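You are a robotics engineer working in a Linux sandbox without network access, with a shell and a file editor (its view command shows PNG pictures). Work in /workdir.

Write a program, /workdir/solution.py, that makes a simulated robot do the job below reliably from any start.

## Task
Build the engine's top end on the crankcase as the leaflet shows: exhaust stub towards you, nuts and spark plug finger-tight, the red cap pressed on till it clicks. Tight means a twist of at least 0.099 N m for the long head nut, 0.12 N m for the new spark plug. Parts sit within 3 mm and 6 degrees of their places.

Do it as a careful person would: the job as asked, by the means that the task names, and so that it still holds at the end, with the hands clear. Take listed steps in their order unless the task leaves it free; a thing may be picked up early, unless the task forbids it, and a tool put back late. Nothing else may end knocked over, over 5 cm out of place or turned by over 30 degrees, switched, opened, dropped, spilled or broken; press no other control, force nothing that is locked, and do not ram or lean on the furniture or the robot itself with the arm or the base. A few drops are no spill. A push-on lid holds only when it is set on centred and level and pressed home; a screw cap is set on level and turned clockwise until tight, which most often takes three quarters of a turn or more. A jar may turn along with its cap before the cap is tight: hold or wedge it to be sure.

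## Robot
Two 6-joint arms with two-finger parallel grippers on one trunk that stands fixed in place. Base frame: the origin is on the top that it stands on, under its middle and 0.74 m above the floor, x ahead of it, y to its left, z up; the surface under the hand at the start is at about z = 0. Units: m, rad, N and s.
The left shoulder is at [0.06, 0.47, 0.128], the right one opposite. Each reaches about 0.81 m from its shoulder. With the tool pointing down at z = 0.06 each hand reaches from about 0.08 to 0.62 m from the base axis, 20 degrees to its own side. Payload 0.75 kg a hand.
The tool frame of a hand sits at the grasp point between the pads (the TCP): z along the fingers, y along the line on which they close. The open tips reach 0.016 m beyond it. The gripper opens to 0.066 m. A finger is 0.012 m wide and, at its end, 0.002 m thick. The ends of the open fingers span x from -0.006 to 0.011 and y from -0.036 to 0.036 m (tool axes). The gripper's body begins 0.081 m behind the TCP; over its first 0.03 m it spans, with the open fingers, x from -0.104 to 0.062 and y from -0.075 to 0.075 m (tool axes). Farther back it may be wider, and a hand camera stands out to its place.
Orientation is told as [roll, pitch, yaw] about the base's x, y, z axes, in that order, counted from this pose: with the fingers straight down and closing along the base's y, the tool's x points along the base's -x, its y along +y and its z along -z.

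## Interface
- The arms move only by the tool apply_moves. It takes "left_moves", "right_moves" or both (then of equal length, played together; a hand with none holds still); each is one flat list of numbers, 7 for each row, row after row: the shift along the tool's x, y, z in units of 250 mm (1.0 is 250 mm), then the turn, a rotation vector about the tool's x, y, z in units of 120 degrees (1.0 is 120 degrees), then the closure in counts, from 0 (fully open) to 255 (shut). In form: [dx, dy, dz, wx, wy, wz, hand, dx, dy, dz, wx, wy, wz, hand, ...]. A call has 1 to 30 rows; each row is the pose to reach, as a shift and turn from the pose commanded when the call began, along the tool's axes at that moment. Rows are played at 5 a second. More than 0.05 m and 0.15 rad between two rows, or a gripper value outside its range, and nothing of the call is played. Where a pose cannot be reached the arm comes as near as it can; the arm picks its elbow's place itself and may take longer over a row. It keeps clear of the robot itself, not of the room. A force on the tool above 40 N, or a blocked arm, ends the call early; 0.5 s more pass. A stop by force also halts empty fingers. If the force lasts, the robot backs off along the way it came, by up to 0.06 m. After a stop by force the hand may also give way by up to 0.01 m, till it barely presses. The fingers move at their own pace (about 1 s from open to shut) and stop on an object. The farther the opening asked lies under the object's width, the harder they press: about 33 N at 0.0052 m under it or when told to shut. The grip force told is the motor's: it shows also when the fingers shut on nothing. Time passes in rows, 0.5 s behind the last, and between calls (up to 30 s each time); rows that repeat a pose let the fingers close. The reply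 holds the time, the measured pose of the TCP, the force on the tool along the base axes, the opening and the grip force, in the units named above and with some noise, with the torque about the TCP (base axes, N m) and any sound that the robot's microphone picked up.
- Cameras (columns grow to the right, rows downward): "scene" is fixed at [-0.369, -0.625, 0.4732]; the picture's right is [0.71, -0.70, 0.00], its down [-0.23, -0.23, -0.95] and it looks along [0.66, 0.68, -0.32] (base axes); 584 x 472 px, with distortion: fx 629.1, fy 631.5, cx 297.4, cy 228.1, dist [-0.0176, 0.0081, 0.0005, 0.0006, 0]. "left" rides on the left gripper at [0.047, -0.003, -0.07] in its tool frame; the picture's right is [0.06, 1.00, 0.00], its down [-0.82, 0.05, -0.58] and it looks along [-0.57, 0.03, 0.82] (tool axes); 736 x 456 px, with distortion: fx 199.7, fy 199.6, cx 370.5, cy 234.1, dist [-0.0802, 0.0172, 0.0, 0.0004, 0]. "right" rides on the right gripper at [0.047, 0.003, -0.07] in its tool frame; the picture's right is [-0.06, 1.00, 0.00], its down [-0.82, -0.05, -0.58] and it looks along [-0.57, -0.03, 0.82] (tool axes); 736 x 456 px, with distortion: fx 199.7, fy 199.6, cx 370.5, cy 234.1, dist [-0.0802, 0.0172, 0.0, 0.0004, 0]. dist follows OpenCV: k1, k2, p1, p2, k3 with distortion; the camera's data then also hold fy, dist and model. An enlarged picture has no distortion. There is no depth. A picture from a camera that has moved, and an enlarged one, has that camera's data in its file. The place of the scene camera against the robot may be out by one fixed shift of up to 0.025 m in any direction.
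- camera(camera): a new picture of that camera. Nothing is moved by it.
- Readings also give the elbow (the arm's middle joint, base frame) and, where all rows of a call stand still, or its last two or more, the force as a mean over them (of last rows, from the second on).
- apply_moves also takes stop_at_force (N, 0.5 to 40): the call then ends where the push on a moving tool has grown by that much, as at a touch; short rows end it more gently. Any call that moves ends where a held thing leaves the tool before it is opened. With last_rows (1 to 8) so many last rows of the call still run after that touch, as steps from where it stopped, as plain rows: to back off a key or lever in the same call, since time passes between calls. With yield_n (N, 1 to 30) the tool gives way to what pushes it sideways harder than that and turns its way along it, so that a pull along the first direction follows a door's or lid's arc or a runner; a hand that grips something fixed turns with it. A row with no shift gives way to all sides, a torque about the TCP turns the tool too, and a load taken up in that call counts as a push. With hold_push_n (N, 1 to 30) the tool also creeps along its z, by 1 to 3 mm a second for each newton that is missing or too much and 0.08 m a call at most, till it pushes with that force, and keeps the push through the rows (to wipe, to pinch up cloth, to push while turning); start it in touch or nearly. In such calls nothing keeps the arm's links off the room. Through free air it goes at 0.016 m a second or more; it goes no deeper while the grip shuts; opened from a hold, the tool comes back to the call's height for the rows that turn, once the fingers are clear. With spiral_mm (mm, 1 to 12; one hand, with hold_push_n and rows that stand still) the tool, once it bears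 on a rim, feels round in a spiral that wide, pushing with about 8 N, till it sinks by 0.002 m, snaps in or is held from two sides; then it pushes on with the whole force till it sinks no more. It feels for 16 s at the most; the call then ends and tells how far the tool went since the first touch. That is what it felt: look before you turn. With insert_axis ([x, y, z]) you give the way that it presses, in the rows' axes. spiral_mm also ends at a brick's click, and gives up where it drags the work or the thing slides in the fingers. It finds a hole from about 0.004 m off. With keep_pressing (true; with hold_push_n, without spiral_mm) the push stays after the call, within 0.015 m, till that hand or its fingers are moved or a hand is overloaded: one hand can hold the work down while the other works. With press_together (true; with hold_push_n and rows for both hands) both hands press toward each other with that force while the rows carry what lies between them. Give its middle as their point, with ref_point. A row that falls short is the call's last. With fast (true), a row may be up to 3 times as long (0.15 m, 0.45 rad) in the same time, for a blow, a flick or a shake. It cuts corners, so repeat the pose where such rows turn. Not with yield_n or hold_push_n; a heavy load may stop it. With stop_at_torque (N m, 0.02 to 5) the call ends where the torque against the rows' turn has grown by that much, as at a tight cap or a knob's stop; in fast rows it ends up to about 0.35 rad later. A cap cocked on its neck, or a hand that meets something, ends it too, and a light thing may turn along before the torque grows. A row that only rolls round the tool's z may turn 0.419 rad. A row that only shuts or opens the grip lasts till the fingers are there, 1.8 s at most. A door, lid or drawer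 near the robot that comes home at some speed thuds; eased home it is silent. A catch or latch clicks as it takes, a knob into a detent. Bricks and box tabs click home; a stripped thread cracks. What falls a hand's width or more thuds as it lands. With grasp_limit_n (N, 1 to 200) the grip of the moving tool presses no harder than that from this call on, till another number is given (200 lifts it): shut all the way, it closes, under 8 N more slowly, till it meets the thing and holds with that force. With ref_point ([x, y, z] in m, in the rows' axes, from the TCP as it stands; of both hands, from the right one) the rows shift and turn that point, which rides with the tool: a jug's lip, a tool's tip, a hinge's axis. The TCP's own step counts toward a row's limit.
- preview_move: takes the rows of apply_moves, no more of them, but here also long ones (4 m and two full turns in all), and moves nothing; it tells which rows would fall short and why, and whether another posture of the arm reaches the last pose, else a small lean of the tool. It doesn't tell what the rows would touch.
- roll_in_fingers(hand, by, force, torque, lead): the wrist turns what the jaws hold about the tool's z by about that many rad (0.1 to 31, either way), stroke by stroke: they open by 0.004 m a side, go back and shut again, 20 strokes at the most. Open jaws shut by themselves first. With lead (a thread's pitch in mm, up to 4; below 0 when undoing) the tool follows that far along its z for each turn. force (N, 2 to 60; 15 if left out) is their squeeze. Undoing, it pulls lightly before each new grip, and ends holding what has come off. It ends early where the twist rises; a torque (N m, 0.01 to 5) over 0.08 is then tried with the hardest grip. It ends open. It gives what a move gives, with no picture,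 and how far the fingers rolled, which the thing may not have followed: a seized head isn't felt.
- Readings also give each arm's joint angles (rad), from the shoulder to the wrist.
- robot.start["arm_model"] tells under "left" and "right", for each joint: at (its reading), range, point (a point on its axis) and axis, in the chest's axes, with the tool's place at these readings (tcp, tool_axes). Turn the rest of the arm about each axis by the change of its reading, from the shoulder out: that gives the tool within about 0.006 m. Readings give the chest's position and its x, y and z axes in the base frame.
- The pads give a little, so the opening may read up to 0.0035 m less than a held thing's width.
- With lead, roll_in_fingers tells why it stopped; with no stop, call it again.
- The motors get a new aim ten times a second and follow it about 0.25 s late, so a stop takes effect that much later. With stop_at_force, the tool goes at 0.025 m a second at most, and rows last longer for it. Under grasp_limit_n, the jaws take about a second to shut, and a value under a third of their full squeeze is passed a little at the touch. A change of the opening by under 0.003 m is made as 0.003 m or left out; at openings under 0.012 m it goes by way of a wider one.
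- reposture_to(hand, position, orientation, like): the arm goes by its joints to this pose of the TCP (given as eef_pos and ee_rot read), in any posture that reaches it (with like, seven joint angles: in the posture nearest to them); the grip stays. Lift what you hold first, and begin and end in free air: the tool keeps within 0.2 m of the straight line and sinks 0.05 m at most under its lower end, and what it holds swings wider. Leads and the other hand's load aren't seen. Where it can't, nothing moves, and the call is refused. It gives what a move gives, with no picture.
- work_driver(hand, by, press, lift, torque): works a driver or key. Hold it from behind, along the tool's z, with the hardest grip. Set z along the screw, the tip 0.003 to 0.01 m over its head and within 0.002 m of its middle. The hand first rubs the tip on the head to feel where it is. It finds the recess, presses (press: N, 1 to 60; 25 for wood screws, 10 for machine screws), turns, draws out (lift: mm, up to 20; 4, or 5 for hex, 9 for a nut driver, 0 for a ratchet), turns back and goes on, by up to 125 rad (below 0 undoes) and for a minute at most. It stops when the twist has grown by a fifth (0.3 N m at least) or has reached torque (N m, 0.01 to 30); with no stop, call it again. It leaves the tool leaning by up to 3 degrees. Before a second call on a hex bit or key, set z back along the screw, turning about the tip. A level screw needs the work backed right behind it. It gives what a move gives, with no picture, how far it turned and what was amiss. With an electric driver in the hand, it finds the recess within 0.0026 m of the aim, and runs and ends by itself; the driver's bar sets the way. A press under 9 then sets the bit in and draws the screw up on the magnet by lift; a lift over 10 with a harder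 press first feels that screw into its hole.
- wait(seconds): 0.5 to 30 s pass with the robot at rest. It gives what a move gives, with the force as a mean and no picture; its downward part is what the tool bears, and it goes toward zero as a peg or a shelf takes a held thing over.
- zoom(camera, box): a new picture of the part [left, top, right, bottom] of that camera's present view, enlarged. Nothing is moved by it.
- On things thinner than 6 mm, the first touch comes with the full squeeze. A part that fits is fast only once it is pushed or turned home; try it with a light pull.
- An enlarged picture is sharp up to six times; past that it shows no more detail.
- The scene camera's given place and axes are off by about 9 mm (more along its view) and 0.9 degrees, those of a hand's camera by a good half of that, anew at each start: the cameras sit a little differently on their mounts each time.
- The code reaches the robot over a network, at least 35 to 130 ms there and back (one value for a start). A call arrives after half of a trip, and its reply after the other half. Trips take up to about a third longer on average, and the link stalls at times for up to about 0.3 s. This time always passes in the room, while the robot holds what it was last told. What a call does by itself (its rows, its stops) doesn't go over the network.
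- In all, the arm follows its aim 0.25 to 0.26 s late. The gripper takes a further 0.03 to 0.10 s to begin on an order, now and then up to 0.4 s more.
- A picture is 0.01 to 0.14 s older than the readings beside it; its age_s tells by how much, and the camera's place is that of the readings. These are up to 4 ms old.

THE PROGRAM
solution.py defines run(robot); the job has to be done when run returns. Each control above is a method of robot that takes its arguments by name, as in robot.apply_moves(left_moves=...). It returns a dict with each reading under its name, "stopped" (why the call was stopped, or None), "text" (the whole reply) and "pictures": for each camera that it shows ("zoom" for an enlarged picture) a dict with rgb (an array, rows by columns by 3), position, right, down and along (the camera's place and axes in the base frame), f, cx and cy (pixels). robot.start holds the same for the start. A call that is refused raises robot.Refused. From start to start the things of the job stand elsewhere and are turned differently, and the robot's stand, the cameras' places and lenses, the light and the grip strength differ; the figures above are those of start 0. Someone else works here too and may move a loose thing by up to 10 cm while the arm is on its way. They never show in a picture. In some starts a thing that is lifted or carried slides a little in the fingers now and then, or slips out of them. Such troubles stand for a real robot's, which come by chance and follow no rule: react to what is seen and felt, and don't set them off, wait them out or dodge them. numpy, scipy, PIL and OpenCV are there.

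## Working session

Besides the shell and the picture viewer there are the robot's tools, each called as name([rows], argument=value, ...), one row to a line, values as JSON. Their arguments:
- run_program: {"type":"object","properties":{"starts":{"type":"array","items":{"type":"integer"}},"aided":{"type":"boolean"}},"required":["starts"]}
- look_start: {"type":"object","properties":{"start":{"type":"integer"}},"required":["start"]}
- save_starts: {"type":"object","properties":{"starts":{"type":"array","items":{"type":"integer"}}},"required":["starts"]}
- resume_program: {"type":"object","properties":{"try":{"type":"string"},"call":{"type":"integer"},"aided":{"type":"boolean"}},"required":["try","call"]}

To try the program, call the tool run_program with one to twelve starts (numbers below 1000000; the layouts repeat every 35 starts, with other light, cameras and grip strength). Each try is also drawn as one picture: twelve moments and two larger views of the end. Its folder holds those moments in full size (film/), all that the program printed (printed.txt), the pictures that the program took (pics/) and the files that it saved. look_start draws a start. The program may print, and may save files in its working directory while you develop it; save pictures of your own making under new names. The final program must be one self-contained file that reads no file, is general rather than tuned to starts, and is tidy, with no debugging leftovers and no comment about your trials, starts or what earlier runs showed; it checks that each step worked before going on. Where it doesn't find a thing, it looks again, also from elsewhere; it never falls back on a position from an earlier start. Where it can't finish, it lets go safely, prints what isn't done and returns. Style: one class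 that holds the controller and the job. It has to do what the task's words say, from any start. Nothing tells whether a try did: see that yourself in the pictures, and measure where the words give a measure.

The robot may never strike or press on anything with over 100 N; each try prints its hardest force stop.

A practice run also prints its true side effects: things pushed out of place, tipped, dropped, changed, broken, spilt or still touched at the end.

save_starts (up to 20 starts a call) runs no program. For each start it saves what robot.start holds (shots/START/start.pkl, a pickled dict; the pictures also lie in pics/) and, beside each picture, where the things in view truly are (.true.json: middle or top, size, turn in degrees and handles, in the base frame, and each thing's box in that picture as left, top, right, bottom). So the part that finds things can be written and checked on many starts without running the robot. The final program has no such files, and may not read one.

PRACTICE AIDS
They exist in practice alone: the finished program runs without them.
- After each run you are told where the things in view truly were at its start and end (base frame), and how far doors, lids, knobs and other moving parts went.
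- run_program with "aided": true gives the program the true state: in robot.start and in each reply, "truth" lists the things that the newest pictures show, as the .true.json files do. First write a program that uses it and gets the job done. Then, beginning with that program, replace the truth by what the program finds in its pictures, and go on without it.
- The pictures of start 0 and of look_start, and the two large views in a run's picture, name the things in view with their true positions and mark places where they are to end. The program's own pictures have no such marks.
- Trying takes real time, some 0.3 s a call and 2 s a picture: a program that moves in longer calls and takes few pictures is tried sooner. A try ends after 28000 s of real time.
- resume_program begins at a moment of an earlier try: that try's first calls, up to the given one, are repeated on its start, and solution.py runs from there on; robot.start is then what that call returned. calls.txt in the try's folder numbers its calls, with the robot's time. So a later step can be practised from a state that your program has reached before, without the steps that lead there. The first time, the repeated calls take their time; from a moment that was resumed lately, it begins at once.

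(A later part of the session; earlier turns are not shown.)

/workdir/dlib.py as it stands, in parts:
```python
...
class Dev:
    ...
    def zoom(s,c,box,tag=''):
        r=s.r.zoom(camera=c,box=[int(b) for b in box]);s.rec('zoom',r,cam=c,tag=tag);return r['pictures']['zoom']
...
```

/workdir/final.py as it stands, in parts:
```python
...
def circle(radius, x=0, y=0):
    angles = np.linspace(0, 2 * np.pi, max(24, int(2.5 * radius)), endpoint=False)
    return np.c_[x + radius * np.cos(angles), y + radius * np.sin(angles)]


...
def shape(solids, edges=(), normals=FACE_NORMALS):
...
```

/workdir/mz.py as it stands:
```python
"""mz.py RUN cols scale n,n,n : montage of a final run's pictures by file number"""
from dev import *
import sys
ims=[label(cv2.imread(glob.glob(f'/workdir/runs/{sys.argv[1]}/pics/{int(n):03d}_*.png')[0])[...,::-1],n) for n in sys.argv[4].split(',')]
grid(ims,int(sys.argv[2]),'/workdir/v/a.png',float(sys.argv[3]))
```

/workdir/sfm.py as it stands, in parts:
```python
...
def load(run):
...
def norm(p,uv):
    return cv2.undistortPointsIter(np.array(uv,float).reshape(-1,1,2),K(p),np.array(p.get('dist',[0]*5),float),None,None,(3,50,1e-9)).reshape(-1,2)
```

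```bash
cd /workdir && python - <<'E'
import numpy as np,cv2,glob
tiles=[]
for s in [643,647,650,651,653,654,657,662,666,676]:
    f=sorted(glob.glob(f'runs/058_start{s}/film/*.png'))[-1];im=cv2.imread(f)
    if not tiles: print(im.shape)
    red=(im[...,2].astype(int)-im[...,1]>70)&(im[...,1]<70)&(im[...,2]>110)
    n,lab,st,cen=cv2.connectedComponentsWithStats(cv2.dilate(red.astype(np.uint8),np.ones((15,15))))
    k=1+np.argmin(np.linalg.norm(cen[1:]-[im.shape[1]/2,im.shape[0]*.45],axis=1)+1000*(st[1:,4]<900))
    x,y=cen[k].astype(int);c=cv2.getRectSubPix(im,(120,120),(int(x),int(y)-8))
    c=cv2.resize(c,(300,300),interpolation=cv2.INTER_CUBIC);cv2.putText(c,str(s),(4,16),0,.6,(0,255,255),2);tiles.append(c)
cv2.imwrite('v/films058.png',np.vstack([np.hstack(tiles[:5]),np.hstack(tiles[5:])]))
E
sed -n 1943,1988p final.py; grep -n "def locate" -A48 final.py
```

```text
(400, 640, 3)
    def fetch(self, kind, goals, tilts, rise):
        """Takes up a thing of a kind so that it can be brought to one of the goals; tells the hand and the goal."""
        for attempt in range(4):
            item = self.locate(kind)
            self.doubts.append(middle_of(item))
            direct = best = self.plan(item, goals, tilts, rise)
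            if best is None or best.cost > 7 + 7 * (kind in GASKETS) + 2 * (kind == "washer") + 6 * attempt:
                best = self.cheaper(best, self.relay(item, goals, tilts, rise), 2)
            if kind in RODS and not is_askew(item) and (best is None or best.cost > 14 + 6 * attempt):
                best = self.cheaper(best, self.shift(item), 7)
            if self.needs_raking(item, np.inf if best is None else best.cost):
                self.rake(item)
                continue
            if best is None:
                raise RuntimeError(f"no arm gets at the {kind}")
            self.pick(item, best)
            self.doubts.pop()
            if best is direct:
                return direct.hand, direct.goal
            self.set_down(best.hand, best.goal)
        raise RuntimeError(f"the {kind} could not be brought within reach")

    def shut_in(self, item):
        """Whether the barrel and the head, once on the engine, would make a small thing much harder to get at."""
        tilts, before = SLANTS if is_upright(item) else SLANTS_LYING, self.things
        self.things = before + [thing(kind, self.engine.pose @ frame(np.array(seat) * MM))
                                for kind, seat, _ in STEPS if kind in ("barrel", "head")]
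        later = self.handiness(item, tilts)
        self.things = before
        return later > 6 and later > self.handiness(item, tilts) + 1.5

    def clear_corners(self):
        """Moves aside the small things that the engine would shut in as it grows."""
        for item in self.things[:]:
            near = np.linalg.norm((middle_of(item) - self.engine.pose[:3, 3])[:2]) < 0.18
            if item.kind in RODS and not item.fixed and near and self.tries_at(item) < 3 and self.shut_in(item):
                item = self.examine(item)
                option = item and self.shift(item)
                if option:
                    self.doubts.append(middle_of(item))
                    self.pick(item, option)
                    self.set_down(option.hand, option.goal)

    # ---- getting the parts onto the engine ----

    def lookout(self, hand, pose):
1343:    def locate(self, kind):
1344-        """A loose thing of a kind, seen just now from close by."""
1345-        for attempt in range(4):
1346-            if attempt:
1347-                self.take_stock()
1348-            loose = [item for item in self.things + self.spares
1349-                     if item.kind == kind and not item.fixed and (kind in LARGE or item.merit > 0.4 - 0.1 * attempt)]
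1350-            for item in sorted(loose, key=self.trust, reverse=True)[:5 if attempt else 1]:
1351-                self.spares = [other for other in self.spares if other is not item]
1352-                found = self.examine(item) if self.stations_over(middle_of(item)) else None
1353-                if found is not None:
1354-                    return found
1355-        raise RuntimeError(f"no loose {kind} was found")
1356-
1357-    # ---- keeping clear of things ----
1358-
1359-    def reach(self, hand, pose):
1360-        """The joint readings for a pose, or None where the arm cannot take it."""
1361-        q = self.joints_for(hand, pose)
1362-        return q if (q > JOINT_LOW).all() and (q < JOINT_HIGH).all() else None
1363-
1364-    def reach_leaning(self, hand, pose, most=0.7, elbow=0.0):
1365-        """The joint readings for a pose, with the tool leaning towards the shoulder till the elbow is bent that far."""
1366-        axis = unit(np.cross(UP, shoulder_of(hand) - pose[:3, 3]))
1367-        for angle in np.arange(0, most, 0.012):
1368-            q = self.reach(hand, frame(pose[:3, 3], turn(axis * angle) @ pose[:3, :3]))
1369-            if q is not None and q[2] >= elbow:
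1370-                return q
1371-        return None
1372-
1373-    def within_reach(self, hand, pose, point):
1374-        """The pose, leaned a little about a point of its frame where the arm would else be all but straight."""
1375-        pivot = carry(pose, point)
1376-        axis = unit(np.cross(UP, shoulder_of(hand) - pivot))
1377-        for angle in np.arange(0, 0.056, 0.005):
1378-            leaned = frame(pivot, turn(axis * angle)) @ frame(-pivot) @ pose
1379-            if self.joints_for(hand, leaned)[2] > JOINT_LOW[2] + 0.1:
1380-                break
1381-        return leaned
1382-
1383-    def gaps(self, hand, q, opening, load=None, skip=(), floor=0.0):
1384-        """How near the arm and its load (a thing in the tool's frame) come to a floor, the wall and each thing close by."""
1385-        tool = self.true_tool(hand, q)
1386-        _, elbow, wrist = linkage(hand, q + self.arms[hand].errors[:6])
1387-        finger = FINGER_BALLS + [0, opening / 2, 0, 0]
1388-        balls = np.r_[finger, finger * [1, -1, 1, 1], BODY_BALLS]
1389-        if load is not None:
1390-            balls = np.r_[balls, np.pad(carry(load.pose, load.shape.points), ((0, 0), (0, 1)))]
1391-        points = np.r_[carry(tool, balls[:, :3]), np.linspace(wrist, elbow, 7)]
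```

View /workdir/runs/058_start657/film.png

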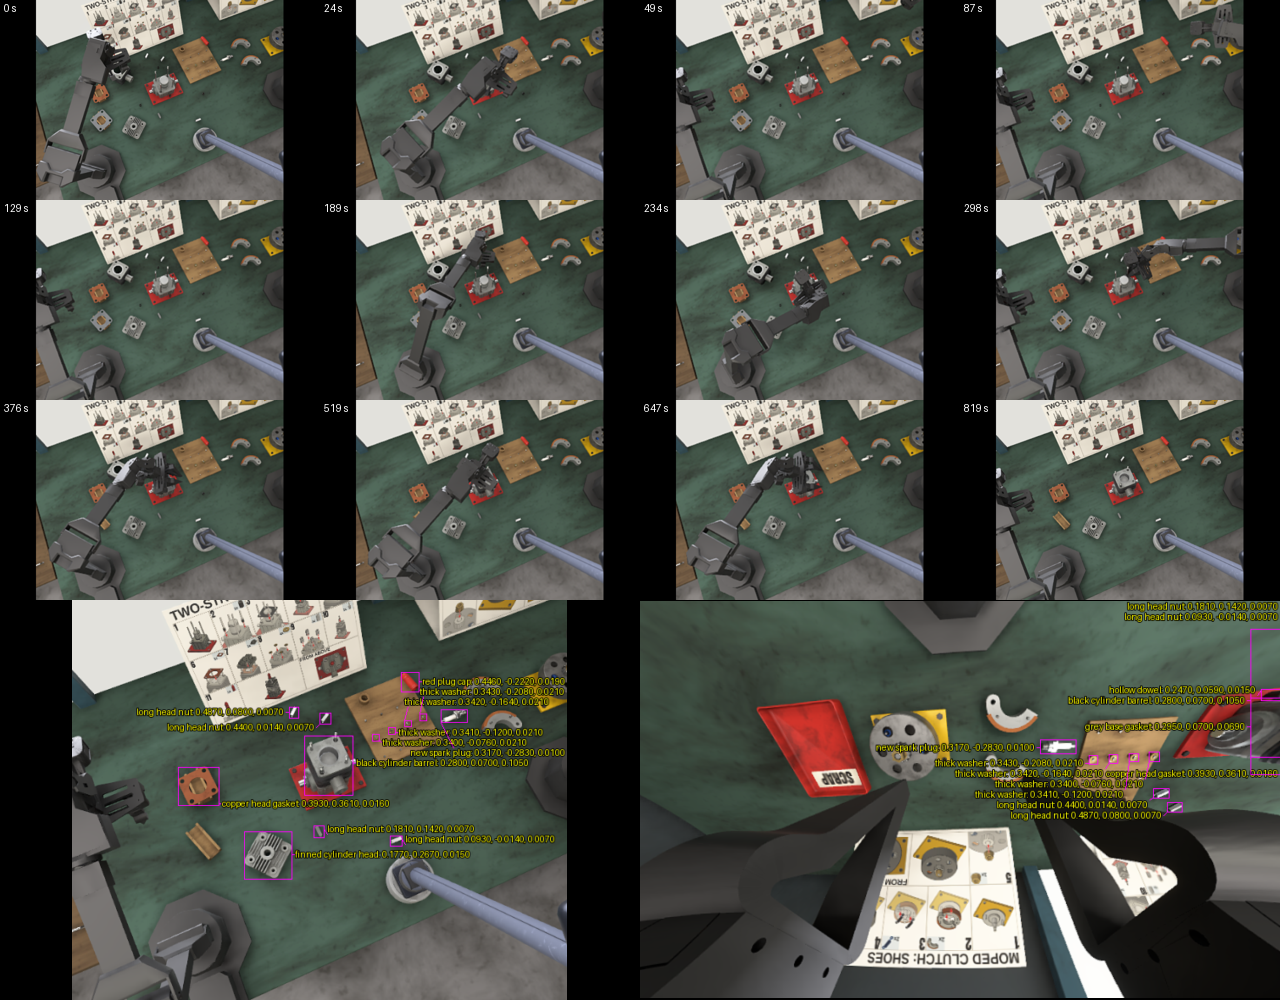

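View /workdir/v/films058.png

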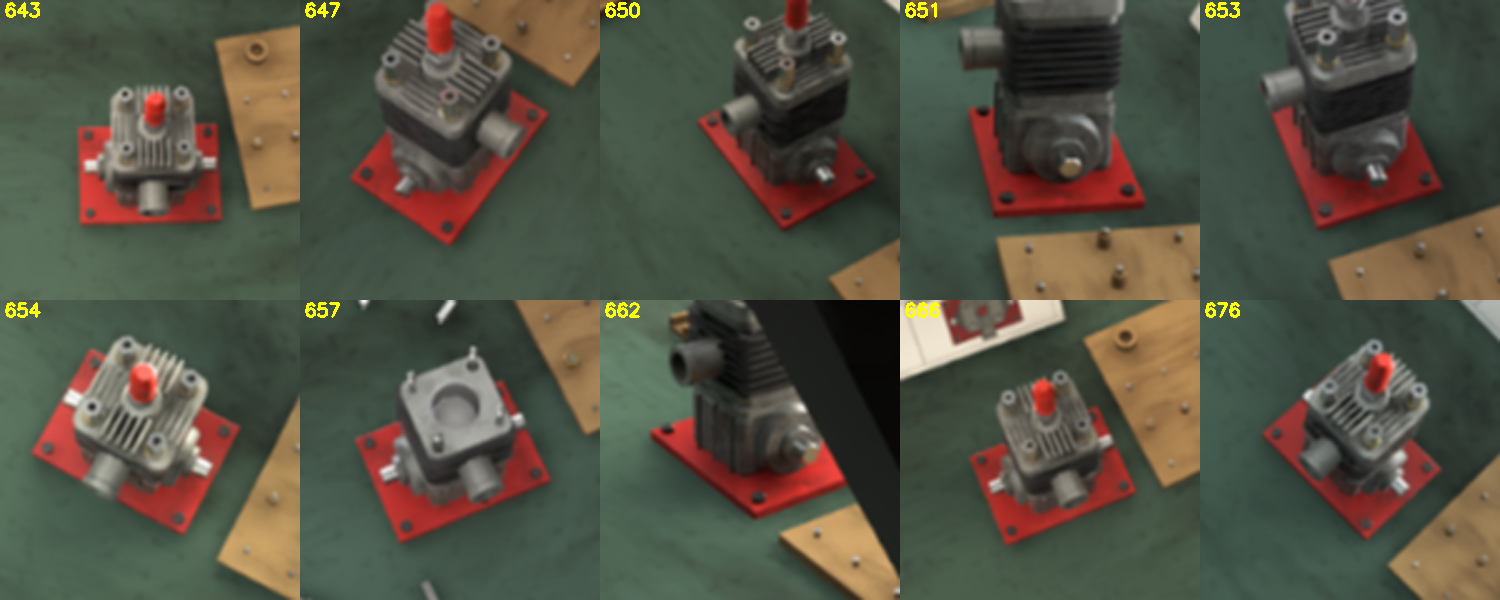

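```bash
cd /workdir && python - <<'E'
import json,glob,numpy as np
fs=sorted(glob.glob('runs/058_start657/pics/*.json'),key=lambda f:int(f.split('/')[-1].split('_')[0]))
c=np.array([.247,.059,.015]);o=[]
for f in fs:
    d=json.load(open(f));n=f.split('/')[-1][:-5]
    if 'zoom' not in n: continue
    v=np.array([d['right'],d['down'],d['along']])@(c-np.array(d['position']))
    u=v[:2]/v[2]*d['f']+[d['cx'],d['cy']]
    o.append(n[:-5]+('*%d'%(v[2]*1e3) if v[2]>0 and 0<u[0]<736 and 0<u[1]<456 else ''))
print(' '.join(o))
E
sed -n 1609,1708p final.py; sed -n 1878,1942p final.py
```

```text
083 085 088 090 092*344 094 097*253 099*310 101*348 105 107 109 112 114*320 116*262 118*256 120*298 123*308 127 130 133 136 140 141 145 146 149 157 166 175 179 183 185 190 195 196*212 199 200*201 206 215 224 232 241 246 250 252 257 261 262*192 267 273 274 277*288 281 288*288 293 301*286 304 311 315 317 325 329*258 330 337*249 348 349*191 353 358 360 373 378 379 385 386 390 397 406 411*292 418*289 425*293 432*288 439*294 445*290 452*292 458*288
    def grasps_for(self, item, tilts):
        quarters = np.arange(4) * np.pi / 2
        if item.kind in (*GASKETS, "barrel"):
            radius, height, width = (30, 62, 21.5) if item.kind == "barrel" else (29.5, 1, 17)
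            depths = {8: 0} if item.kind == "barrel" else {9.5: 0, 13: 2.5, 15.5: 4}
            return [self.grasp_at(about_z(a) @ [radius, 0, height], a + b, tilt, depth, width, abs(tilt) / 30 + cost)
                    for a in quarters for b in quarters[1::2] for tilt in tilts for depth, cost in depths.items()]
        if item.kind == "head":
            return [self.grasp_at([0, 0, 25], a, tilt, 10, 31, abs(tilt) / 30) for a in quarters[::2] for tilt in tilts]
        station, depth, width = RODS[item.kind]
        if is_upright(item) and item.kind in HEXAGONS:
            station, depth, width = HEXAGONS[item.kind]
            return [self.grasp_at([0, 0, station], a, tilt, depth, width, abs(tilt) / 30, 0)
                    for a in BEARINGS[::4] for tilt in tilts]
        if is_askew(item):
            top = np.arctan2(item.pose[2, 1], item.pose[2, 0])
            return [self.grasp_at([0, 0, station], top + np.pi * (tilt < 0), tilt, depth + less, width,
                                  abs(tilt) / 30 + less + abs(aside), 3 + aside)
                    for tilt in SLANTS for less in (0, 1) for aside in (0, -2, 2)]
        if is_upright(item):
            depths = {depth - 3.5: 0, depth: 2, depth + 1.6: 4.5} if item.kind == "washer" else {depth: 0}
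            return [self.grasp_at([0, 0, station], a, tilt, depth, width, abs(tilt) / 30 + cost)
                    for a in BEARINGS for tilt in tilts for depth, cost in depths.items()]
        top = np.arctan2(item.pose[2, 1], item.pose[2, 0])
        holds = [(station, width + 2 * (item.kind == "nut"), 0)]
        if item.kind == "plug" and 90 in tilts:
            holds += [(55, 11, 2), (18, 20.5, 1)]
        grasps = [self.grasp_at([0, 0, station], top + roll + np.pi * (tilt < 0), tilt, depth + less, width,
                                cost + 4 * abs(roll) + less / 3)
                  for station, width, cost in holds for roll in (0, -0.25, 0.25) for less in (0, 2)
                  for tilt in tilts if abs(tilt) > 30]
        if 90 in tilts and item.kind != "plug":
            length = 2 * item.shape.middle[2] / MM
            grasps += [self.grasp_at([0, 0, length / 2], top + roll, 90, depth + less, length, 1 + abs(roll) + less / 3, spin=spin)
                       for roll in (0, -0.25, 0.25, -0.5, 0.5, -0.75, 0.75) for less in (0, 2) for spin in quarters[1::2]]
        return grasps

    def strain(self, hand, pose, opening, skip, rise=0.0):
        """How awkward a pose is for an arm that has to come down to it upright; infinite where it cannot."""
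        q = self.reach(hand, pose) if pose[2, 2] < -0.5 else None
        above = None if q is None else self.reach_leaning(hand, shifted(pose, rise * UP), 0.04)
        if above is None:
            return np.inf
        gaps = self.gaps(hand, q, opening, skip=skip)
        if gaps.min() < -BRUSH:
            return np.inf
        ends = np.minimum(above - JOINT_LOW, JOINT_HIGH - above)
        failures = sum(other == hand and np.abs(q - joints).max() < 0.3 for other, joints in self.failed)
        tightness = np.exp(-gaps / (4 * MM)).sum() * 3 + (gaps.min() < 0.3 * MM) * (8 - 4 * gaps.min() / MM)
        return tightness + np.exp(-ends / [0.1, 0.1, 0.2, 0.3, 0.08, 0.2]) @ [2, 2, 6, 2, 2, 2] + 4 * failures

    def handiness(self, item, tilts):
        """The least strain with which an arm gets hold of a thing."""
        options = [(grasp.cost + self.strain(hand, item.pose @ grasp.pose, grasp.opening, [item]), hand, grasp)
                   for hand in SIDE for grasp in self.grasps_for(item, tilts)]
        least = np.inf
        for cost, hand, grasp in sorted(options, key=lambda option: option[0]):
            if cost < least - 0.5:
                least = min(least, cost + self.squeeze(hand, item.pose @ grasp.pose, grasp.opening, [item]))
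        return least

    def attempt(self, hand, pose):
        """Notes the posture that is tried next, so that another is chosen where it fails."""
        self.trying = [(hand, self.joints_for(hand, pose))]

    def plan(self, item, goals, tilts, rise=0.0):
        """The best arm, grasp and goal for carrying a thing to one of the goals in one go, or None."""
        known, options, poses = {}, [], [item.pose]
        if item.kind in ("dowel", "nut", "washer") and item.pose[2, 2] < 0.3:
            poses.append(item.pose @ frame(item.shape.middle * 2, about_y(np.pi)))

        def strain(hand, pose, opening, rise):
            key = (hand, rise, (pose.round(4) + 0.0).tobytes())
            if key not in known:
                known[key] = self.strain(hand, pose, opening, [item], rise)
            return known[key]

        for hand in SIDE:
            for pose in poses:
                for grasp in self.grasps_for(thing(item.kind, pose), tilts):
                    cost = grasp.cost + strain(hand, pose @ grasp.pose, grasp.opening, 0.0)
                    if cost < np.inf:
                        options.append(Record(cost=cost, hand=hand, grasp=grasp, start=pose, goal=None))
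        best = None
        for option in sorted(options, key=lambda option: option.cost):
            if best is not None and option.cost > best.cost - 0.5:
                break
            costs = [strain(option.hand, goal @ option.grasp.pose, option.grasp.opening, rise) for goal in goals]
            option.cost, option.goal = option.cost + min(costs), goals[np.argmin(costs)]
            limit = np.inf if best is None else best.cost
            if option.cost < limit:
                down = [self.squeeze(option.hand, pose @ option.grasp.pose, option.grasp.opening, [item])
                        for pose in (option.start, option.goal)]
                option.cost += down[0]
                if option.cost < limit and down[1] < np.inf:
                    best = option
        return best

    # ---- looking from the hand ----

    def free_spots(self, item, count=12):
        """Places on the bench with room for a thing, the roomy ones between the arms first."""
        spots = np.array([(x, y, 0.005) for x in np.arange(0.08, 0.45, 0.02) for y in np.arange(-0.3, 0.36, 0.02)])
        room = np.min([distance_to(other, spots) for other in self.things if other is not item], 0) - item.shape.radius
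        merit = np.where(room > min(0.018, room.max() - 0.012), 3 * np.minimum(room, 0.06) - 0.5 * np.abs(spots[:, 1]), -np.inf)
        chosen = []
        while len(chosen) < count and merit.max() > -np.inf:
            chosen.append(spots[merit.argmax(), :2])
            merit[np.linalg.norm(spots[:, :2] - chosen[-1], axis=1) < 0.06] = -np.inf
        return chosen

    def relay(self, item, goals, tilts, rise):
        """The best way to set a thing down upright where an arm can take it on to the goals, or None."""
        options, drop = [], 6 * MM * (item.kind == "washer" and is_askew(item))
        for spot in self.free_spots(item):
            stands = turned_about(frame([*spot, drop], goals[0][:3, :3]), 24 if item.kind in RODS else len(goals))
            first = self.plan(item, stands, SLANTS)
            self.forget(item)
            second = first and self.plan(thing(item.kind, first.goal), goals, tilts, rise)
            self.things.append(item)
            if second:
                first.cost += second.cost
                options.append(first)
            if len(options) >= 3 and min(option.cost for option in options) < 3 + len(options):
                break
        return min(options, key=lambda option: option.cost, default=None)

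    def shift(self, item):
        """The best way to move a small thing, upright or lying as it is, to where it is easy to take, or None."""
        lying, options = not is_upright(item), []
        roll = lying * np.arctan2(item.pose[2, 1], -item.pose[2, 0])
        for spot in self.free_spots(item, 40):
            if np.linalg.norm(spot - self.engine.pose[:2, 3]) > 0.19 and sum(map(bool, options)) < 3:
                self.forget(item)
                laid = [self.resting(item.kind, spot, yaw, lying, roll) for yaw in BEARINGS[::2]]
                goals = [other.pose for other in laid if not lying or self.handiness(other, (-45, 45)) < 4.5]
                self.things.append(item)
                options.append(goals and self.plan(item, goals, SLANTS_LYING if lying else SLANTS))
        return min(filter(None, options), key=lambda option: option.cost, default=None)

    @staticmethod
    def cheaper(option, detour, surcharge):
        """The cheaper of two ways to take a thing, either of which may be None."""
        if detour is not None:
            detour.cost += surcharge
        return min(filter(None, [option, detour]), key=lambda way: way.cost, default=None)

    def crown(self, item):
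        """The place, opening and bearings for fingertips on top of a small thing: astride a lying one, so that it cannot roll."""
        top = np.array([*middle_of(item)[:2], carry(item.pose, item.shape.points)[:, 2].max()])
        if item.kind == "washer":
            spots = top + np.pad(circle(5 * MM), ((0, 0), (0, 1)))
            room = np.min([distance_to(other, spots + 12 * MM * UP) for other in self.things if other is not item], 0)
            return frame(spots[room.argmax()] if room.min() < 3 * MM else top), 0, BEARINGS
        astride = frame(top, about_z(np.arctan2(item.pose[1, 2], item.pose[0, 2]))), 6 * MM, LENGTHWISE
        return astride if not is_upright(item) and self.plan_touch(item, *astride) else (frame(top), 0, BEARINGS)

    def needs_raking(self, item, cost):
        """Whether a small thing is so cornered, on the ground or between the studs, that a grasp at this cost would fail."""
        x, y, z = np.abs(carry(inverse(self.engine.pose), middle_of(item))) / MM
        flat = item.kind == "washer" and not is_askew(item)
        movable = item.kind in RODS and z < 25 - 10 * flat or flat and x > 4.5 and 150 < z < 165
        limit = 14 + 10 * (np.hypot(x, y) > 130) if self.tries_at(item) % 3 != 1 else 26 if flat else 999
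        return movable and cost > limit and self.plan_touch(item, *self.crown(item)) is not None
```

```bash
cd /workdir && python mz.py 058_start657 4 0.5 97,116,118,277,281,288,293,301,304,329,337,411 && cp v/a.png v/b.png && python - <<'E'
import json,glob,numpy as np,cv2
out=[]
for s in (662,651,653,650):
    fs=sorted(glob.glob(f'runs/058_start{s}/pics/*zoom.json'),key=lambda f:int(f.split('/')[-1].split('_')[0]))[-12:]
    wide=sorted(fs,key=lambda f:json.load(open(f))['f'])[:2]+fs[-1:]
    row=[]
    for f in wide:
        im=cv2.resize(cv2.imread(f[:-4]+'png'),(368,228),interpolation=cv2.INTER_AREA);cv2.putText(im,f'{s} '+f.split('/')[-1][:4],(4,14),0,.5,(0,255,255),1);row.append(im)
    out.append(np.vstack(row))
cv2.imwrite('v/c.png',np.hstack(out))
E
grep -n "def examine" -A50 final.py; grep -n "def trust" -B8 -A10 final.py; grep -n "def take_stock" -A45 final.py
```

```text
1308:    def examine(self, item):
1309-        """A thing as a close look from above shows it, or None where it is not there."""
1310-        place = middle_of(item)
1311-        hand = self.hover_over(place)
1312-        picture = self.close_up(hand, carry(item.pose, item.shape.points), 12 * MM)
1313-        self.forget(item)
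1314-        rivals = [item]
1315-        perched = item.kind == "washer" and item.pose[2, 3] > 15 * MM
1316-        if item.kind in RODS and not perched:
1317-            yaw = np.arctan2(item.pose[1, 2], item.pose[0, 2])
1318-            rivals += self.stances(item.kind, place[:2], yaw, False)
1319-            for turned in np.arange(0, np.pi, np.pi / 6) if item.kind in ("dowel", "washer") else [0] * (not is_upright(item)):
1320-                rivals += self.stances(item.kind, place[:2], yaw + turned, True)
1321-            if item.kind in ("nut", "plug"):
1322-                rivals += [thing(item.kind, pose) for pose in turned_about(item.pose, 18)[1:3]]
1323-        poses = [rival.pose for rival in rivals]
1324-        best = self.best_fit(rivals, [picture], 2)
1325-        if best.support < 0.55:
1326-            again = [thing(item.kind, rival.pose) for rival in rivals] + [thing(item.kind, pose) for pose in poses]
1327-            best = max(best, self.best_fit(again, [picture], 3.5), key=lambda rival: rival.support)
1328-        if item.kind == "washer" and not perched and best.support < 0.55:
1329-            best = max(best, self.leaning_washer(place, picture), key=lambda rival: rival.support)
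1330-        best.merit = item.merit
1331-        if best.support < 0.3 or not self.has_own_colour(best, [picture]):
1332-            return None
1333-        self.things.append(best)
1334-        return best
1335-
1336-    def tries_at(self, item):
1337-        """How often a hand has set out for a thing at this place without taking it up."""
1338-        return sum(np.linalg.norm(middle_of(item) - place) < 0.012 for place in self.doubts)
1339-
1340-    def trust(self, item):
1341-        return item.merit - 0.25 * self.tries_at(item)
1342-
1343-    def locate(self, kind):
1344-        """A loose thing of a kind, seen just now from close by."""
1345-        for attempt in range(4):
1346-            if attempt:
1347-                self.take_stock()
1348-            loose = [item for item in self.things + self.spares
1349-                     if item.kind == kind and not item.fixed and (kind in LARGE or item.merit > 0.4 - 0.1 * attempt)]
1350-            for item in sorted(loose, key=self.trust, reverse=True)[:5 if attempt else 1]:
1351-                self.spares = [other for other in self.spares if other is not item]
1352-                found = self.examine(item) if self.stations_over(middle_of(item)) else None
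1353-                if found is not None:
1354-                    return found
1355-        raise RuntimeError(f"no loose {kind} was found")
1356-
1357-    # ---- keeping clear of things ----
1358-
1332-            return None
1333-        self.things.append(best)
1334-        return best
1335-
1336-    def tries_at(self, item):
1337-        """How often a hand has set out for a thing at this place without taking it up."""
1338-        return sum(np.linalg.norm(middle_of(item) - place) < 0.012 for place in self.doubts)
1339-
1340:    def trust(self, item):
1341-        return item.merit - 0.25 * self.tries_at(item)
1342-
1343-    def locate(self, kind):
1344-        """A loose thing of a kind, seen just now from close by."""
1345-        for attempt in range(4):
1346-            if attempt:
1347-                self.take_stock()
1348-            loose = [item for item in self.things + self.spares
1349-                     if item.kind == kind and not item.fixed and (kind in LARGE or item.merit > 0.4 - 0.1 * attempt)]
1350-            for item in sorted(loose, key=self.trust, reverse=True)[:5 if attempt else 1]:
1266:    def take_stock(self, pictures=None):
1267-        """Finds all loose things anew, and last of its size one that has fallen, which till then may lie on the studs."""
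1268-        if self.fallen is not None and self.fallen.kind in LARGE:
1269-            self.things.append(thing(self.fallen.kind, shifted(self.engine.pose, STUD_TOP * MM * UP)))
1270-        pictures = pictures or self.inspect_bench(self.dice.uniform(-0.04, 0.04, 2))
1271-        if self.fallen is not None:
1272-            pictures += [self.look_down(self.hover_over(middle_of(self.fallen)[:2] + aside))
1273-                         for aside in [np.zeros(2), *circle(0.075)[::5]]]
1274-        earlier = [item for item in self.things if not item.fixed]
1275-        self.things, self.spares = [item for item in self.things if item.fixed], []
1276-        for kind in sorted(STOCK, key=lambda kind: self.fallen is not None and self.fallen.kind == kind):
1277-            if self.missing(kind) and kind in LARGE:
1278-                self.find_large(kind, pictures)
1279-        chart = self.chart(pictures, 1 * MM, 9 * MM, [item for item in self.things if item.kind != "board"])
1280-        odd = self.oddness(chart)
1281-        self.find_foreign(chart, odd)
1282-        for kind in STOCK:
1283-            if self.missing(kind) and kind not in LARGE:
1284-                self.find_small(kind, pictures, chart, odd, earlier)
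1285-                self.accept_spares(0.68)
1286-        self.accept_spares(0.3)
1287-
1288-    def forget(self, item):
1289-        self.things = [other for other in self.things if other is not item]
1290-
1291-    def leaning_washer(self, place, picture):
1292-        """The washer that best fits a picture with one side of its rim on the ground at a place."""
1293-        def leaning(middle, axes):
1294-            pose = frame(middle, axes) @ frame(-SHAPES["washer"].middle)
1295-            foot = min(carry(pose, SHAPES["washer"].points), key=lambda point: point[2])
1296-            sight = middle - picture.pose[:3, 3]
1297-            return thing("washer", shifted(pose, sight * (self.ground(foot[None])[0] - foot[2]) / sight[2]))
1298-
1299-        rivals = [leaning(place, about_z(azimuth) @ about_y(tilt)) for tilt in (0.35, 0.75) for azimuth in BEARINGS[::3]]
1300-        for shift in (4, 2):
1301-            self.best_fit(rivals, [picture], shift)
1302-            rivals.sort(key=lambda rival: -rival.support)
1303-            rivals = [leaning(middle_of(rival), rival.pose[:3, :3]) for rival in rivals[:5]]
1304-        best = self.best_fit(rivals, [picture], 1)
1305-        best.support *= best.support > 0.45 and not is_on_edge(best)
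1306-        return best
1307-
1308-    def examine(self, item):
1309-        """A thing as a close look from above shows it, or None where it is not there."""
1310-        place = middle_of(item)
1311-        hand = self.hover_over(place)
```

View /workdir/v/b.png

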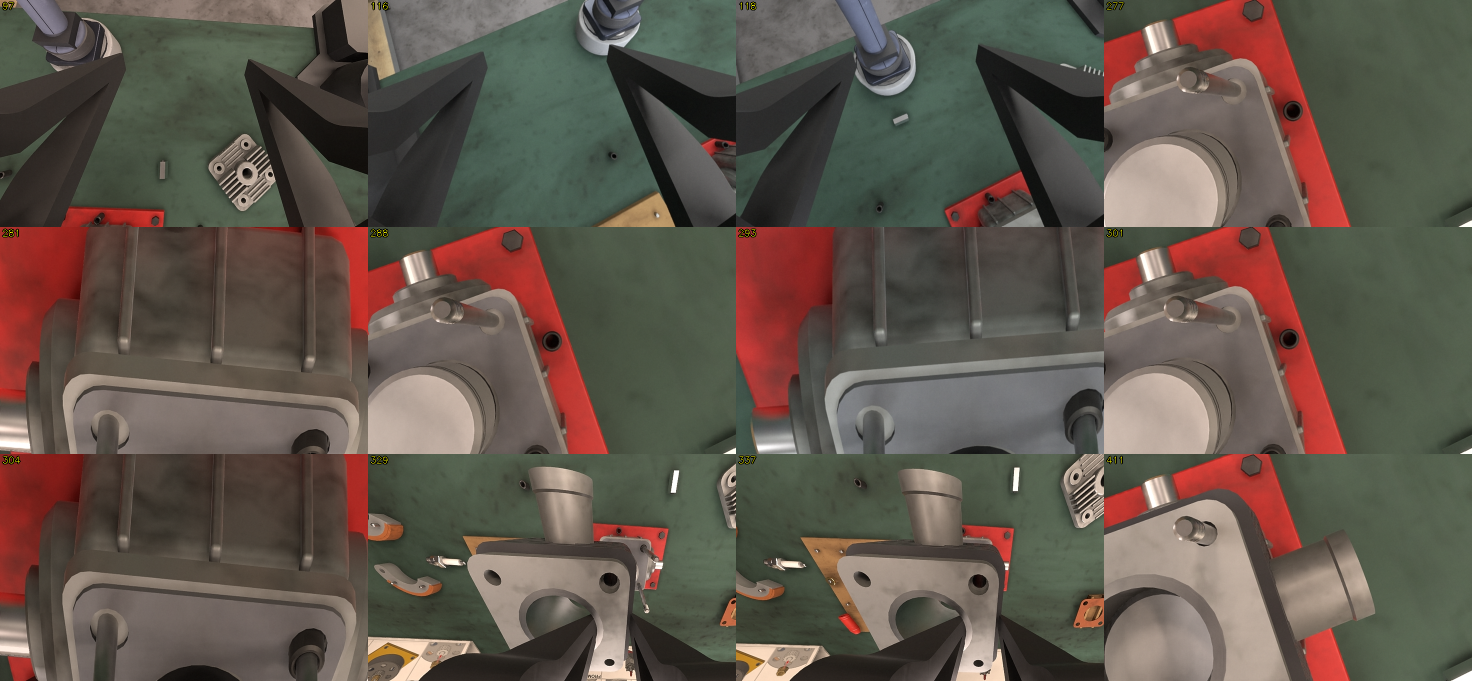

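View /workdir/v/c.png

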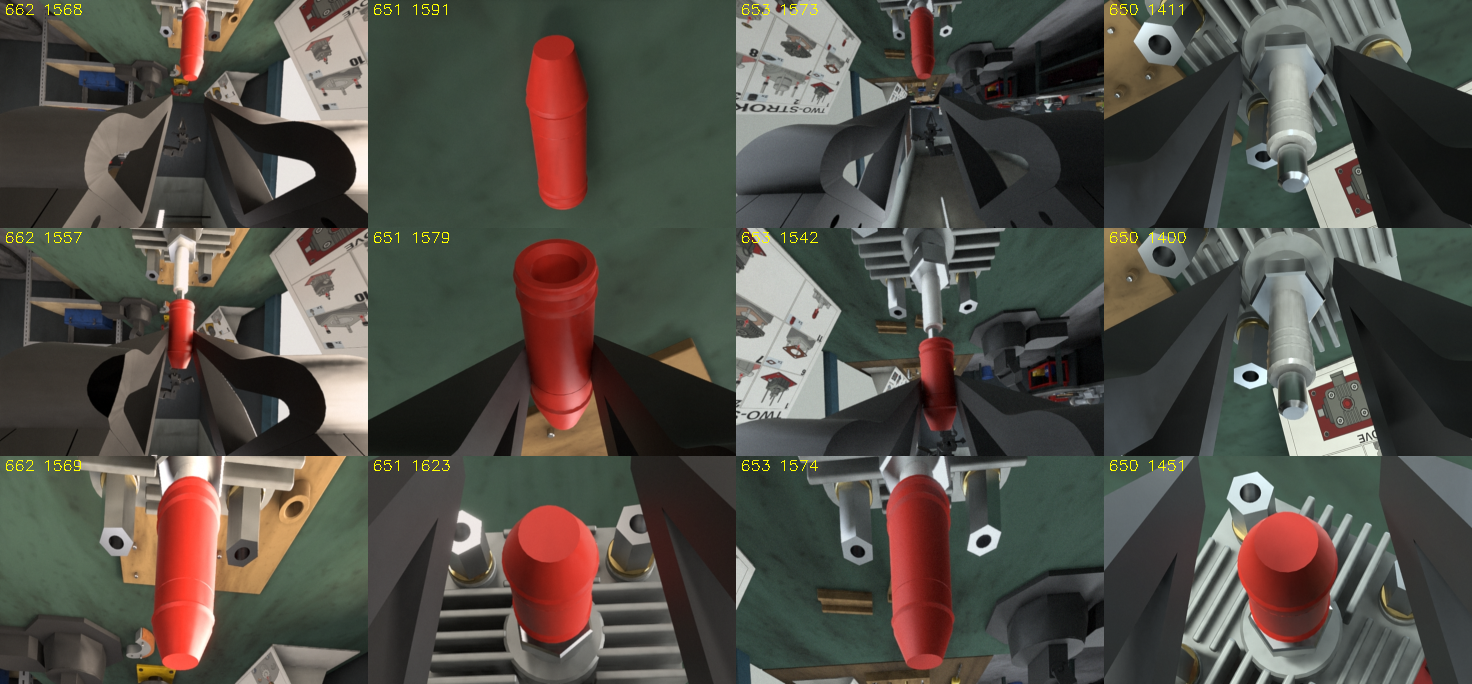

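```bash
cd /workdir && grep -n "def shaft" -A42 final.py; grep -n "def view" -A10 final.py; sed -n 1485,1530p final.py; sed -n '222,262p' runs/058_start657/calls.txt | tr '\n' ';'; grep -n "def pick" -A26 src/h_hand.py
```

```text
1420:    def shaft(self, hand, pose, opening, load=None):
1421-        """Joint readings from a pose straight up into free air, or None."""
1422-        way = list(self.way_up(hand, pose, opening, load))
1423-        return [q for q, _ in way] if way and way[-1][1] > FREE_AIR else None
1424-
1425-    def squeeze(self, hand, pose, opening, skip):
1426-        """How narrowly an empty hand passes other things on its way straight down to a pose; infinite where it does not."""
1427-        gaps = np.array([self.gaps(hand, q, opening, skip=skip).min() for q in self.shaft(hand, pose, opening) or []])
1428-        if not len(gaps) or gaps.min() < np.clip(gaps[0] - 0.3 * MM, -BRUSH, 0):
1429-            return np.inf
1430-        return 12 * np.exp(-gaps[3:] / (3 * MM)).max(initial=0)
1431-
1432-    def free_air_over(self, hand, pose, least=FREE_AIR / 2):
1433-        """Joint readings from a pose straight up into free air or, failing that, to the roomiest place on the way."""
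1434-        way = list(self.way_up(hand, pose, self.opening(hand), self.arms[hand].grip))
1435-        rooms = [room for _, room in way]
1436-        if not way or max(rooms) < least:
1437-            raise RuntimeError(f"the {hand} arm has no way up from a place")
1438-        return [q for q, _ in way[:np.argmax(rooms) + 1]]
1439-
1440-    def route(self, hand, start, goal):
1441-        """Corners of a way between two joint readings that keeps clear of everything."""
1442-        def gap(q):
1443-            return self.room_at(hand, q, self.opening(hand), self.arms[hand].grip)
1444-
1445-        room = min(TRAVEL_GAP, gap(start) - 2 * MM, gap(goal) - 2 * MM)
1446-
1447-        def clear(a, b, ample):
1448-            count = int(np.abs(b - a) @ [0.6, 0.6, 0.45, 0.25, 0.25, 0.12] / 0.012) + 2
1449-            shares = np.linspace(0, 1, count)[np.argsort(np.arange(count) * 0.618 % 1)]
1450-            return all(gap(a + (b - a) * share) >= min(ample, room + 0.1 * ample * count * min(share, 1 - share))
1451-                       for share in shares)
1452-
1453-        def ways_up(q):
1454-            higher = [self.reach_leaning(hand, shifted(self.true_tool(hand, q), rise * UP), elbow=EASY_ELBOW)
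1455-                      for rise in (0.04, 0.1, 0.16)]
1456-            higher = [above for above in higher if above is not None] + [np.array([q[0], -0.35, 1.75, 0, 1.6, q[5]])]
1457-            return [higher[:count] for count in range(len(higher) + 1)] + [higher[-1:]]
1458-
1459-        ups, downs = ways_up(start), ways_up(goal)
1460-        ways = [[*ups[a], *downs[b][::-1]] for a, b in sorted(np.ndindex(len(ups), len(downs)), key=sum)]
1461-        detours = np.clip((start + goal) / 2 + self.dice.normal(0, [0.3, 0.25, 0.3, 0.3, 0.3, 1.2], (150, 6)),
1462-                          JOINT_LOW + 0.1, JOINT_HIGH - 0.1)
563:    def view(self, hand, q=None):
564-        """What a hand's camera would see at the joint readings q, or sees now."""
565-        return Record(pose=self.true_camera(hand, self.told_joints(hand) if q is None else q), **self.arms[hand].lens)
566-
567-    def close_up(self, hand, points, margin):
568-        """An enlarged picture that shows the points and a margin round them."""
569-        view = self.view(hand)
570-        pixels = project(view, np.reshape(points, (-1, 1, 3)) + margin * np.r_[view.pose[:3, :2].T, -view.pose[:3, :2].T])
571-        pixels = np.clip(pixels.reshape(-1, 2), 0, view.size)
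572-        share = np.clip((np.ptp(pixels, axis=0) / view.size).max(), 1 / 6, 1)
573-        corner = np.clip((pixels.min(0) + pixels.max(0)) / 2 - share * view.size / 2, 0, (1 - share) * view.size)
    def follow(self, hand, path, pace=1.0):
        """Takes the joints through a path of readings; tells why they were stopped, or None."""
        last, heading = self.told_joints(hand), np.zeros(6)
        aims = []
        for q in path:
            moves = np.abs(q - last) > 1.5 * MM
            heading, last = np.where(moves, np.sign(q - last), heading), np.where(moves, q, last)
            aims.append(self.aim_for(hand, q, heading))
        return self.play(hand, self.rows_along(hand, aims, pace))

    def move(self, hand, path):
        """Follows a path to its end. Friction in a stretched arm can read as a push: such an arm goes on, the shoulder first."""
        for _ in range(5):
            corners = np.array([self.told_joints(hand), *path])
            stopped = self.follow(hand, path)
            if not stopped:
                return
            self.relax(hand)
            self.check_hold(hand)
            if self.told_joints(hand)[2] > EASY_ELBOW + 0.1:
                break
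            away = np.linalg.norm(corners - self.told_joints(hand), axis=1)
            path = path[np.argmin(away[:-1] + away[1:] - np.linalg.norm(np.diff(corners, axis=0), axis=1)):]
            self.step_joints(hand, np.clip(path[0] - self.told_joints(hand), -0.05, 0) * np.eye(6)[1], False)
        raise RuntimeError(f"the {hand} arm was stopped on its way")

    def travel(self, hand, goal):
        """Takes an arm through free air, with the other one out of its way."""
        self.park(OTHER[hand])
        self.move(hand, self.route(hand, self.told_joints(hand), goal))

    def park(self, hand):
        if np.linalg.norm(self.tool(hand)[:3, 3] - self.park_pose(hand)[:3, 3]) > 0.05:
            self.move(hand, self.route(hand, self.told_joints(hand), self.reach(hand, self.park_pose(hand))))

    def rise(self, hand):
        within = np.clip(self.told_joints(hand), JOINT_LOW + 0.02, JOINT_HIGH - 0.02)
        self.move(hand, self.free_air_over(hand, self.true_tool(hand, within), -np.inf))

    def descend(self, hand, pose):
        """Travels to the free air over a pose and comes straight down to it."""
        path = self.free_air_over(hand, pose)
        self.travel(hand, path[-1])
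        if len(path) > 1:
            self.move(hand, path[-2::-1])

222 340.0 s reposture_to;223 341.0 s apply_moves;224 341.9 s reposture_to;225 341.9 s zoom;226 343.0 s apply_moves;227 345.8 s apply_moves;228 351.8 s apply_moves;229 351.9 s zoom;230 352.1 s zoom;231 353.4 s apply_moves;232 354.2 s apply_moves;233 355.0 s reposture_to;234 355.1 s zoom;235 356.1 s reposture_to;236 358.2 s apply_moves;237 359.0 s reposture_to;238 360.8 s apply_moves;239 362.8 s apply_moves;240 362.9 s zoom;241 363.0 s zoom;242 367.9 s apply_moves;243 371.6 s apply_moves;244 371.7 s zoom;245 375.7 s apply_moves;246 380.5 s apply_moves;247 380.6 s zoom;248 381.4 s reposture_to;249 382.2 s apply_moves;250 383.0 s reposture_to;251 383.8 s apply_moves;252 388.4 s apply_moves;253 393.1 s apply_moves;254 393.2 s zoom;255 396.6 s apply_moves;256 400.3 s apply_moves;257 405.2 s apply_moves;258 405.3 s zoom;259 406.1 s reposture_to;260 406.9 s apply_moves;261 407.8 s reposture_to;262 408.8 s apply_moves;198:    def pick(self, item, option):
199-        hand, grasp, arm = option.hand, option.grasp, self.arms[option.hand]
200-        item.pose = option.start
201-        way = item.pose[:3, 2] if item.kind in LARGE else UP
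202-
203-        def just_clear():
204-            pose = item.pose @ grasp.pose
205-            heights = (carry(item.pose, item.shape.points) - carry(pose, [0, 0, 16 * MM])) @ way
206-            return shifted(pose, way * (heights.max() + 6 * MM))
207-
208-        def off_the_bench():
209-            pose = item.pose @ grasp.pose
210-            gap = self.gaps(hand, self.joints_for(hand, pose), grasp.opening)[0]
211-            return pose if item.kind in (*GASKETS, "washer") else shifted(pose, max(0.5 * MM - gap, 0) * UP)
212-
213-        self.attempt(hand, item.pose @ grasp.pose)
214-        self.set_opening(hand, grasp.opening)
215-        self.travel(hand, self.free_air_over(hand, just_clear())[-1])
216-        if not self.look_at(hand, item, self.play_of(item, 3), 7 * MM):
217-            raise RuntimeError(f"the {item.kind} is no longer where it was")
218-        self.glide(hand, just_clear())
219-        if not self.look_at(hand, item, self.play_of(item, 1.5), 4 * MM):
220-            raise RuntimeError(f"the {item.kind} is no longer where it was")
221-        self.settle(hand, just_clear(), sideways=1.2 * MM, upwards=2.5 * MM, tilt=0.02, tries=3)
222-        self.glide(hand, shifted(off_the_bench(), 1 * MM * way))
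223-        self.settle(hand, off_the_bench(), [0, 0, 10 * MM], sideways=0.7 * MM, upwards=0.7 * MM)
224-        if (item.pose @ grasp.pose @ [0, 0, 16 * MM, 1])[2] > carry(item.pose, item.shape.points)[:, 2].max() - 2.6 * MM:
```

```bash
cd /workdir && python - <<'E'
import json,glob,numpy as np,cv2
fs=sorted(glob.glob('runs/058_start662/pics/*zoom.json'),key=lambda f:int(f.split('/')[-1].split('_')[0]))
c=np.array([.273,.048,.174]);o=[]
for f in fs[-75:]:
    d=json.load(open(f))
    v=np.array([d['right'],d['down'],d['along']])@(c-np.array(d['position']))
    u=v[:2]/v[2]*d['f']+[d['cx'],d['cy']]
    if v[2]>0 and 40<u[0]<700 and 30<u[1]<426:
        im=cv2.imread(f[:-4]+'png');cv2.circle(im,tuple(u.astype(int)),int(.016/v[2]*d['f']),(255,0,255),2);im=cv2.resize(im,(368,228),interpolation=cv2.INTER_AREA);cv2.putText(im,f.split('/')[-1][:4],(4,14),0,.5,(0,255,255),1);o.append(im)
print(len(o));o=[o[i] for i in np.linspace(0,len(o)-1,8).astype(int)]
cv2.imwrite('v/c.png',np.vstack([np.hstack(o[:4]),np.hstack(o[4:])]))
E
```

```text
24
```

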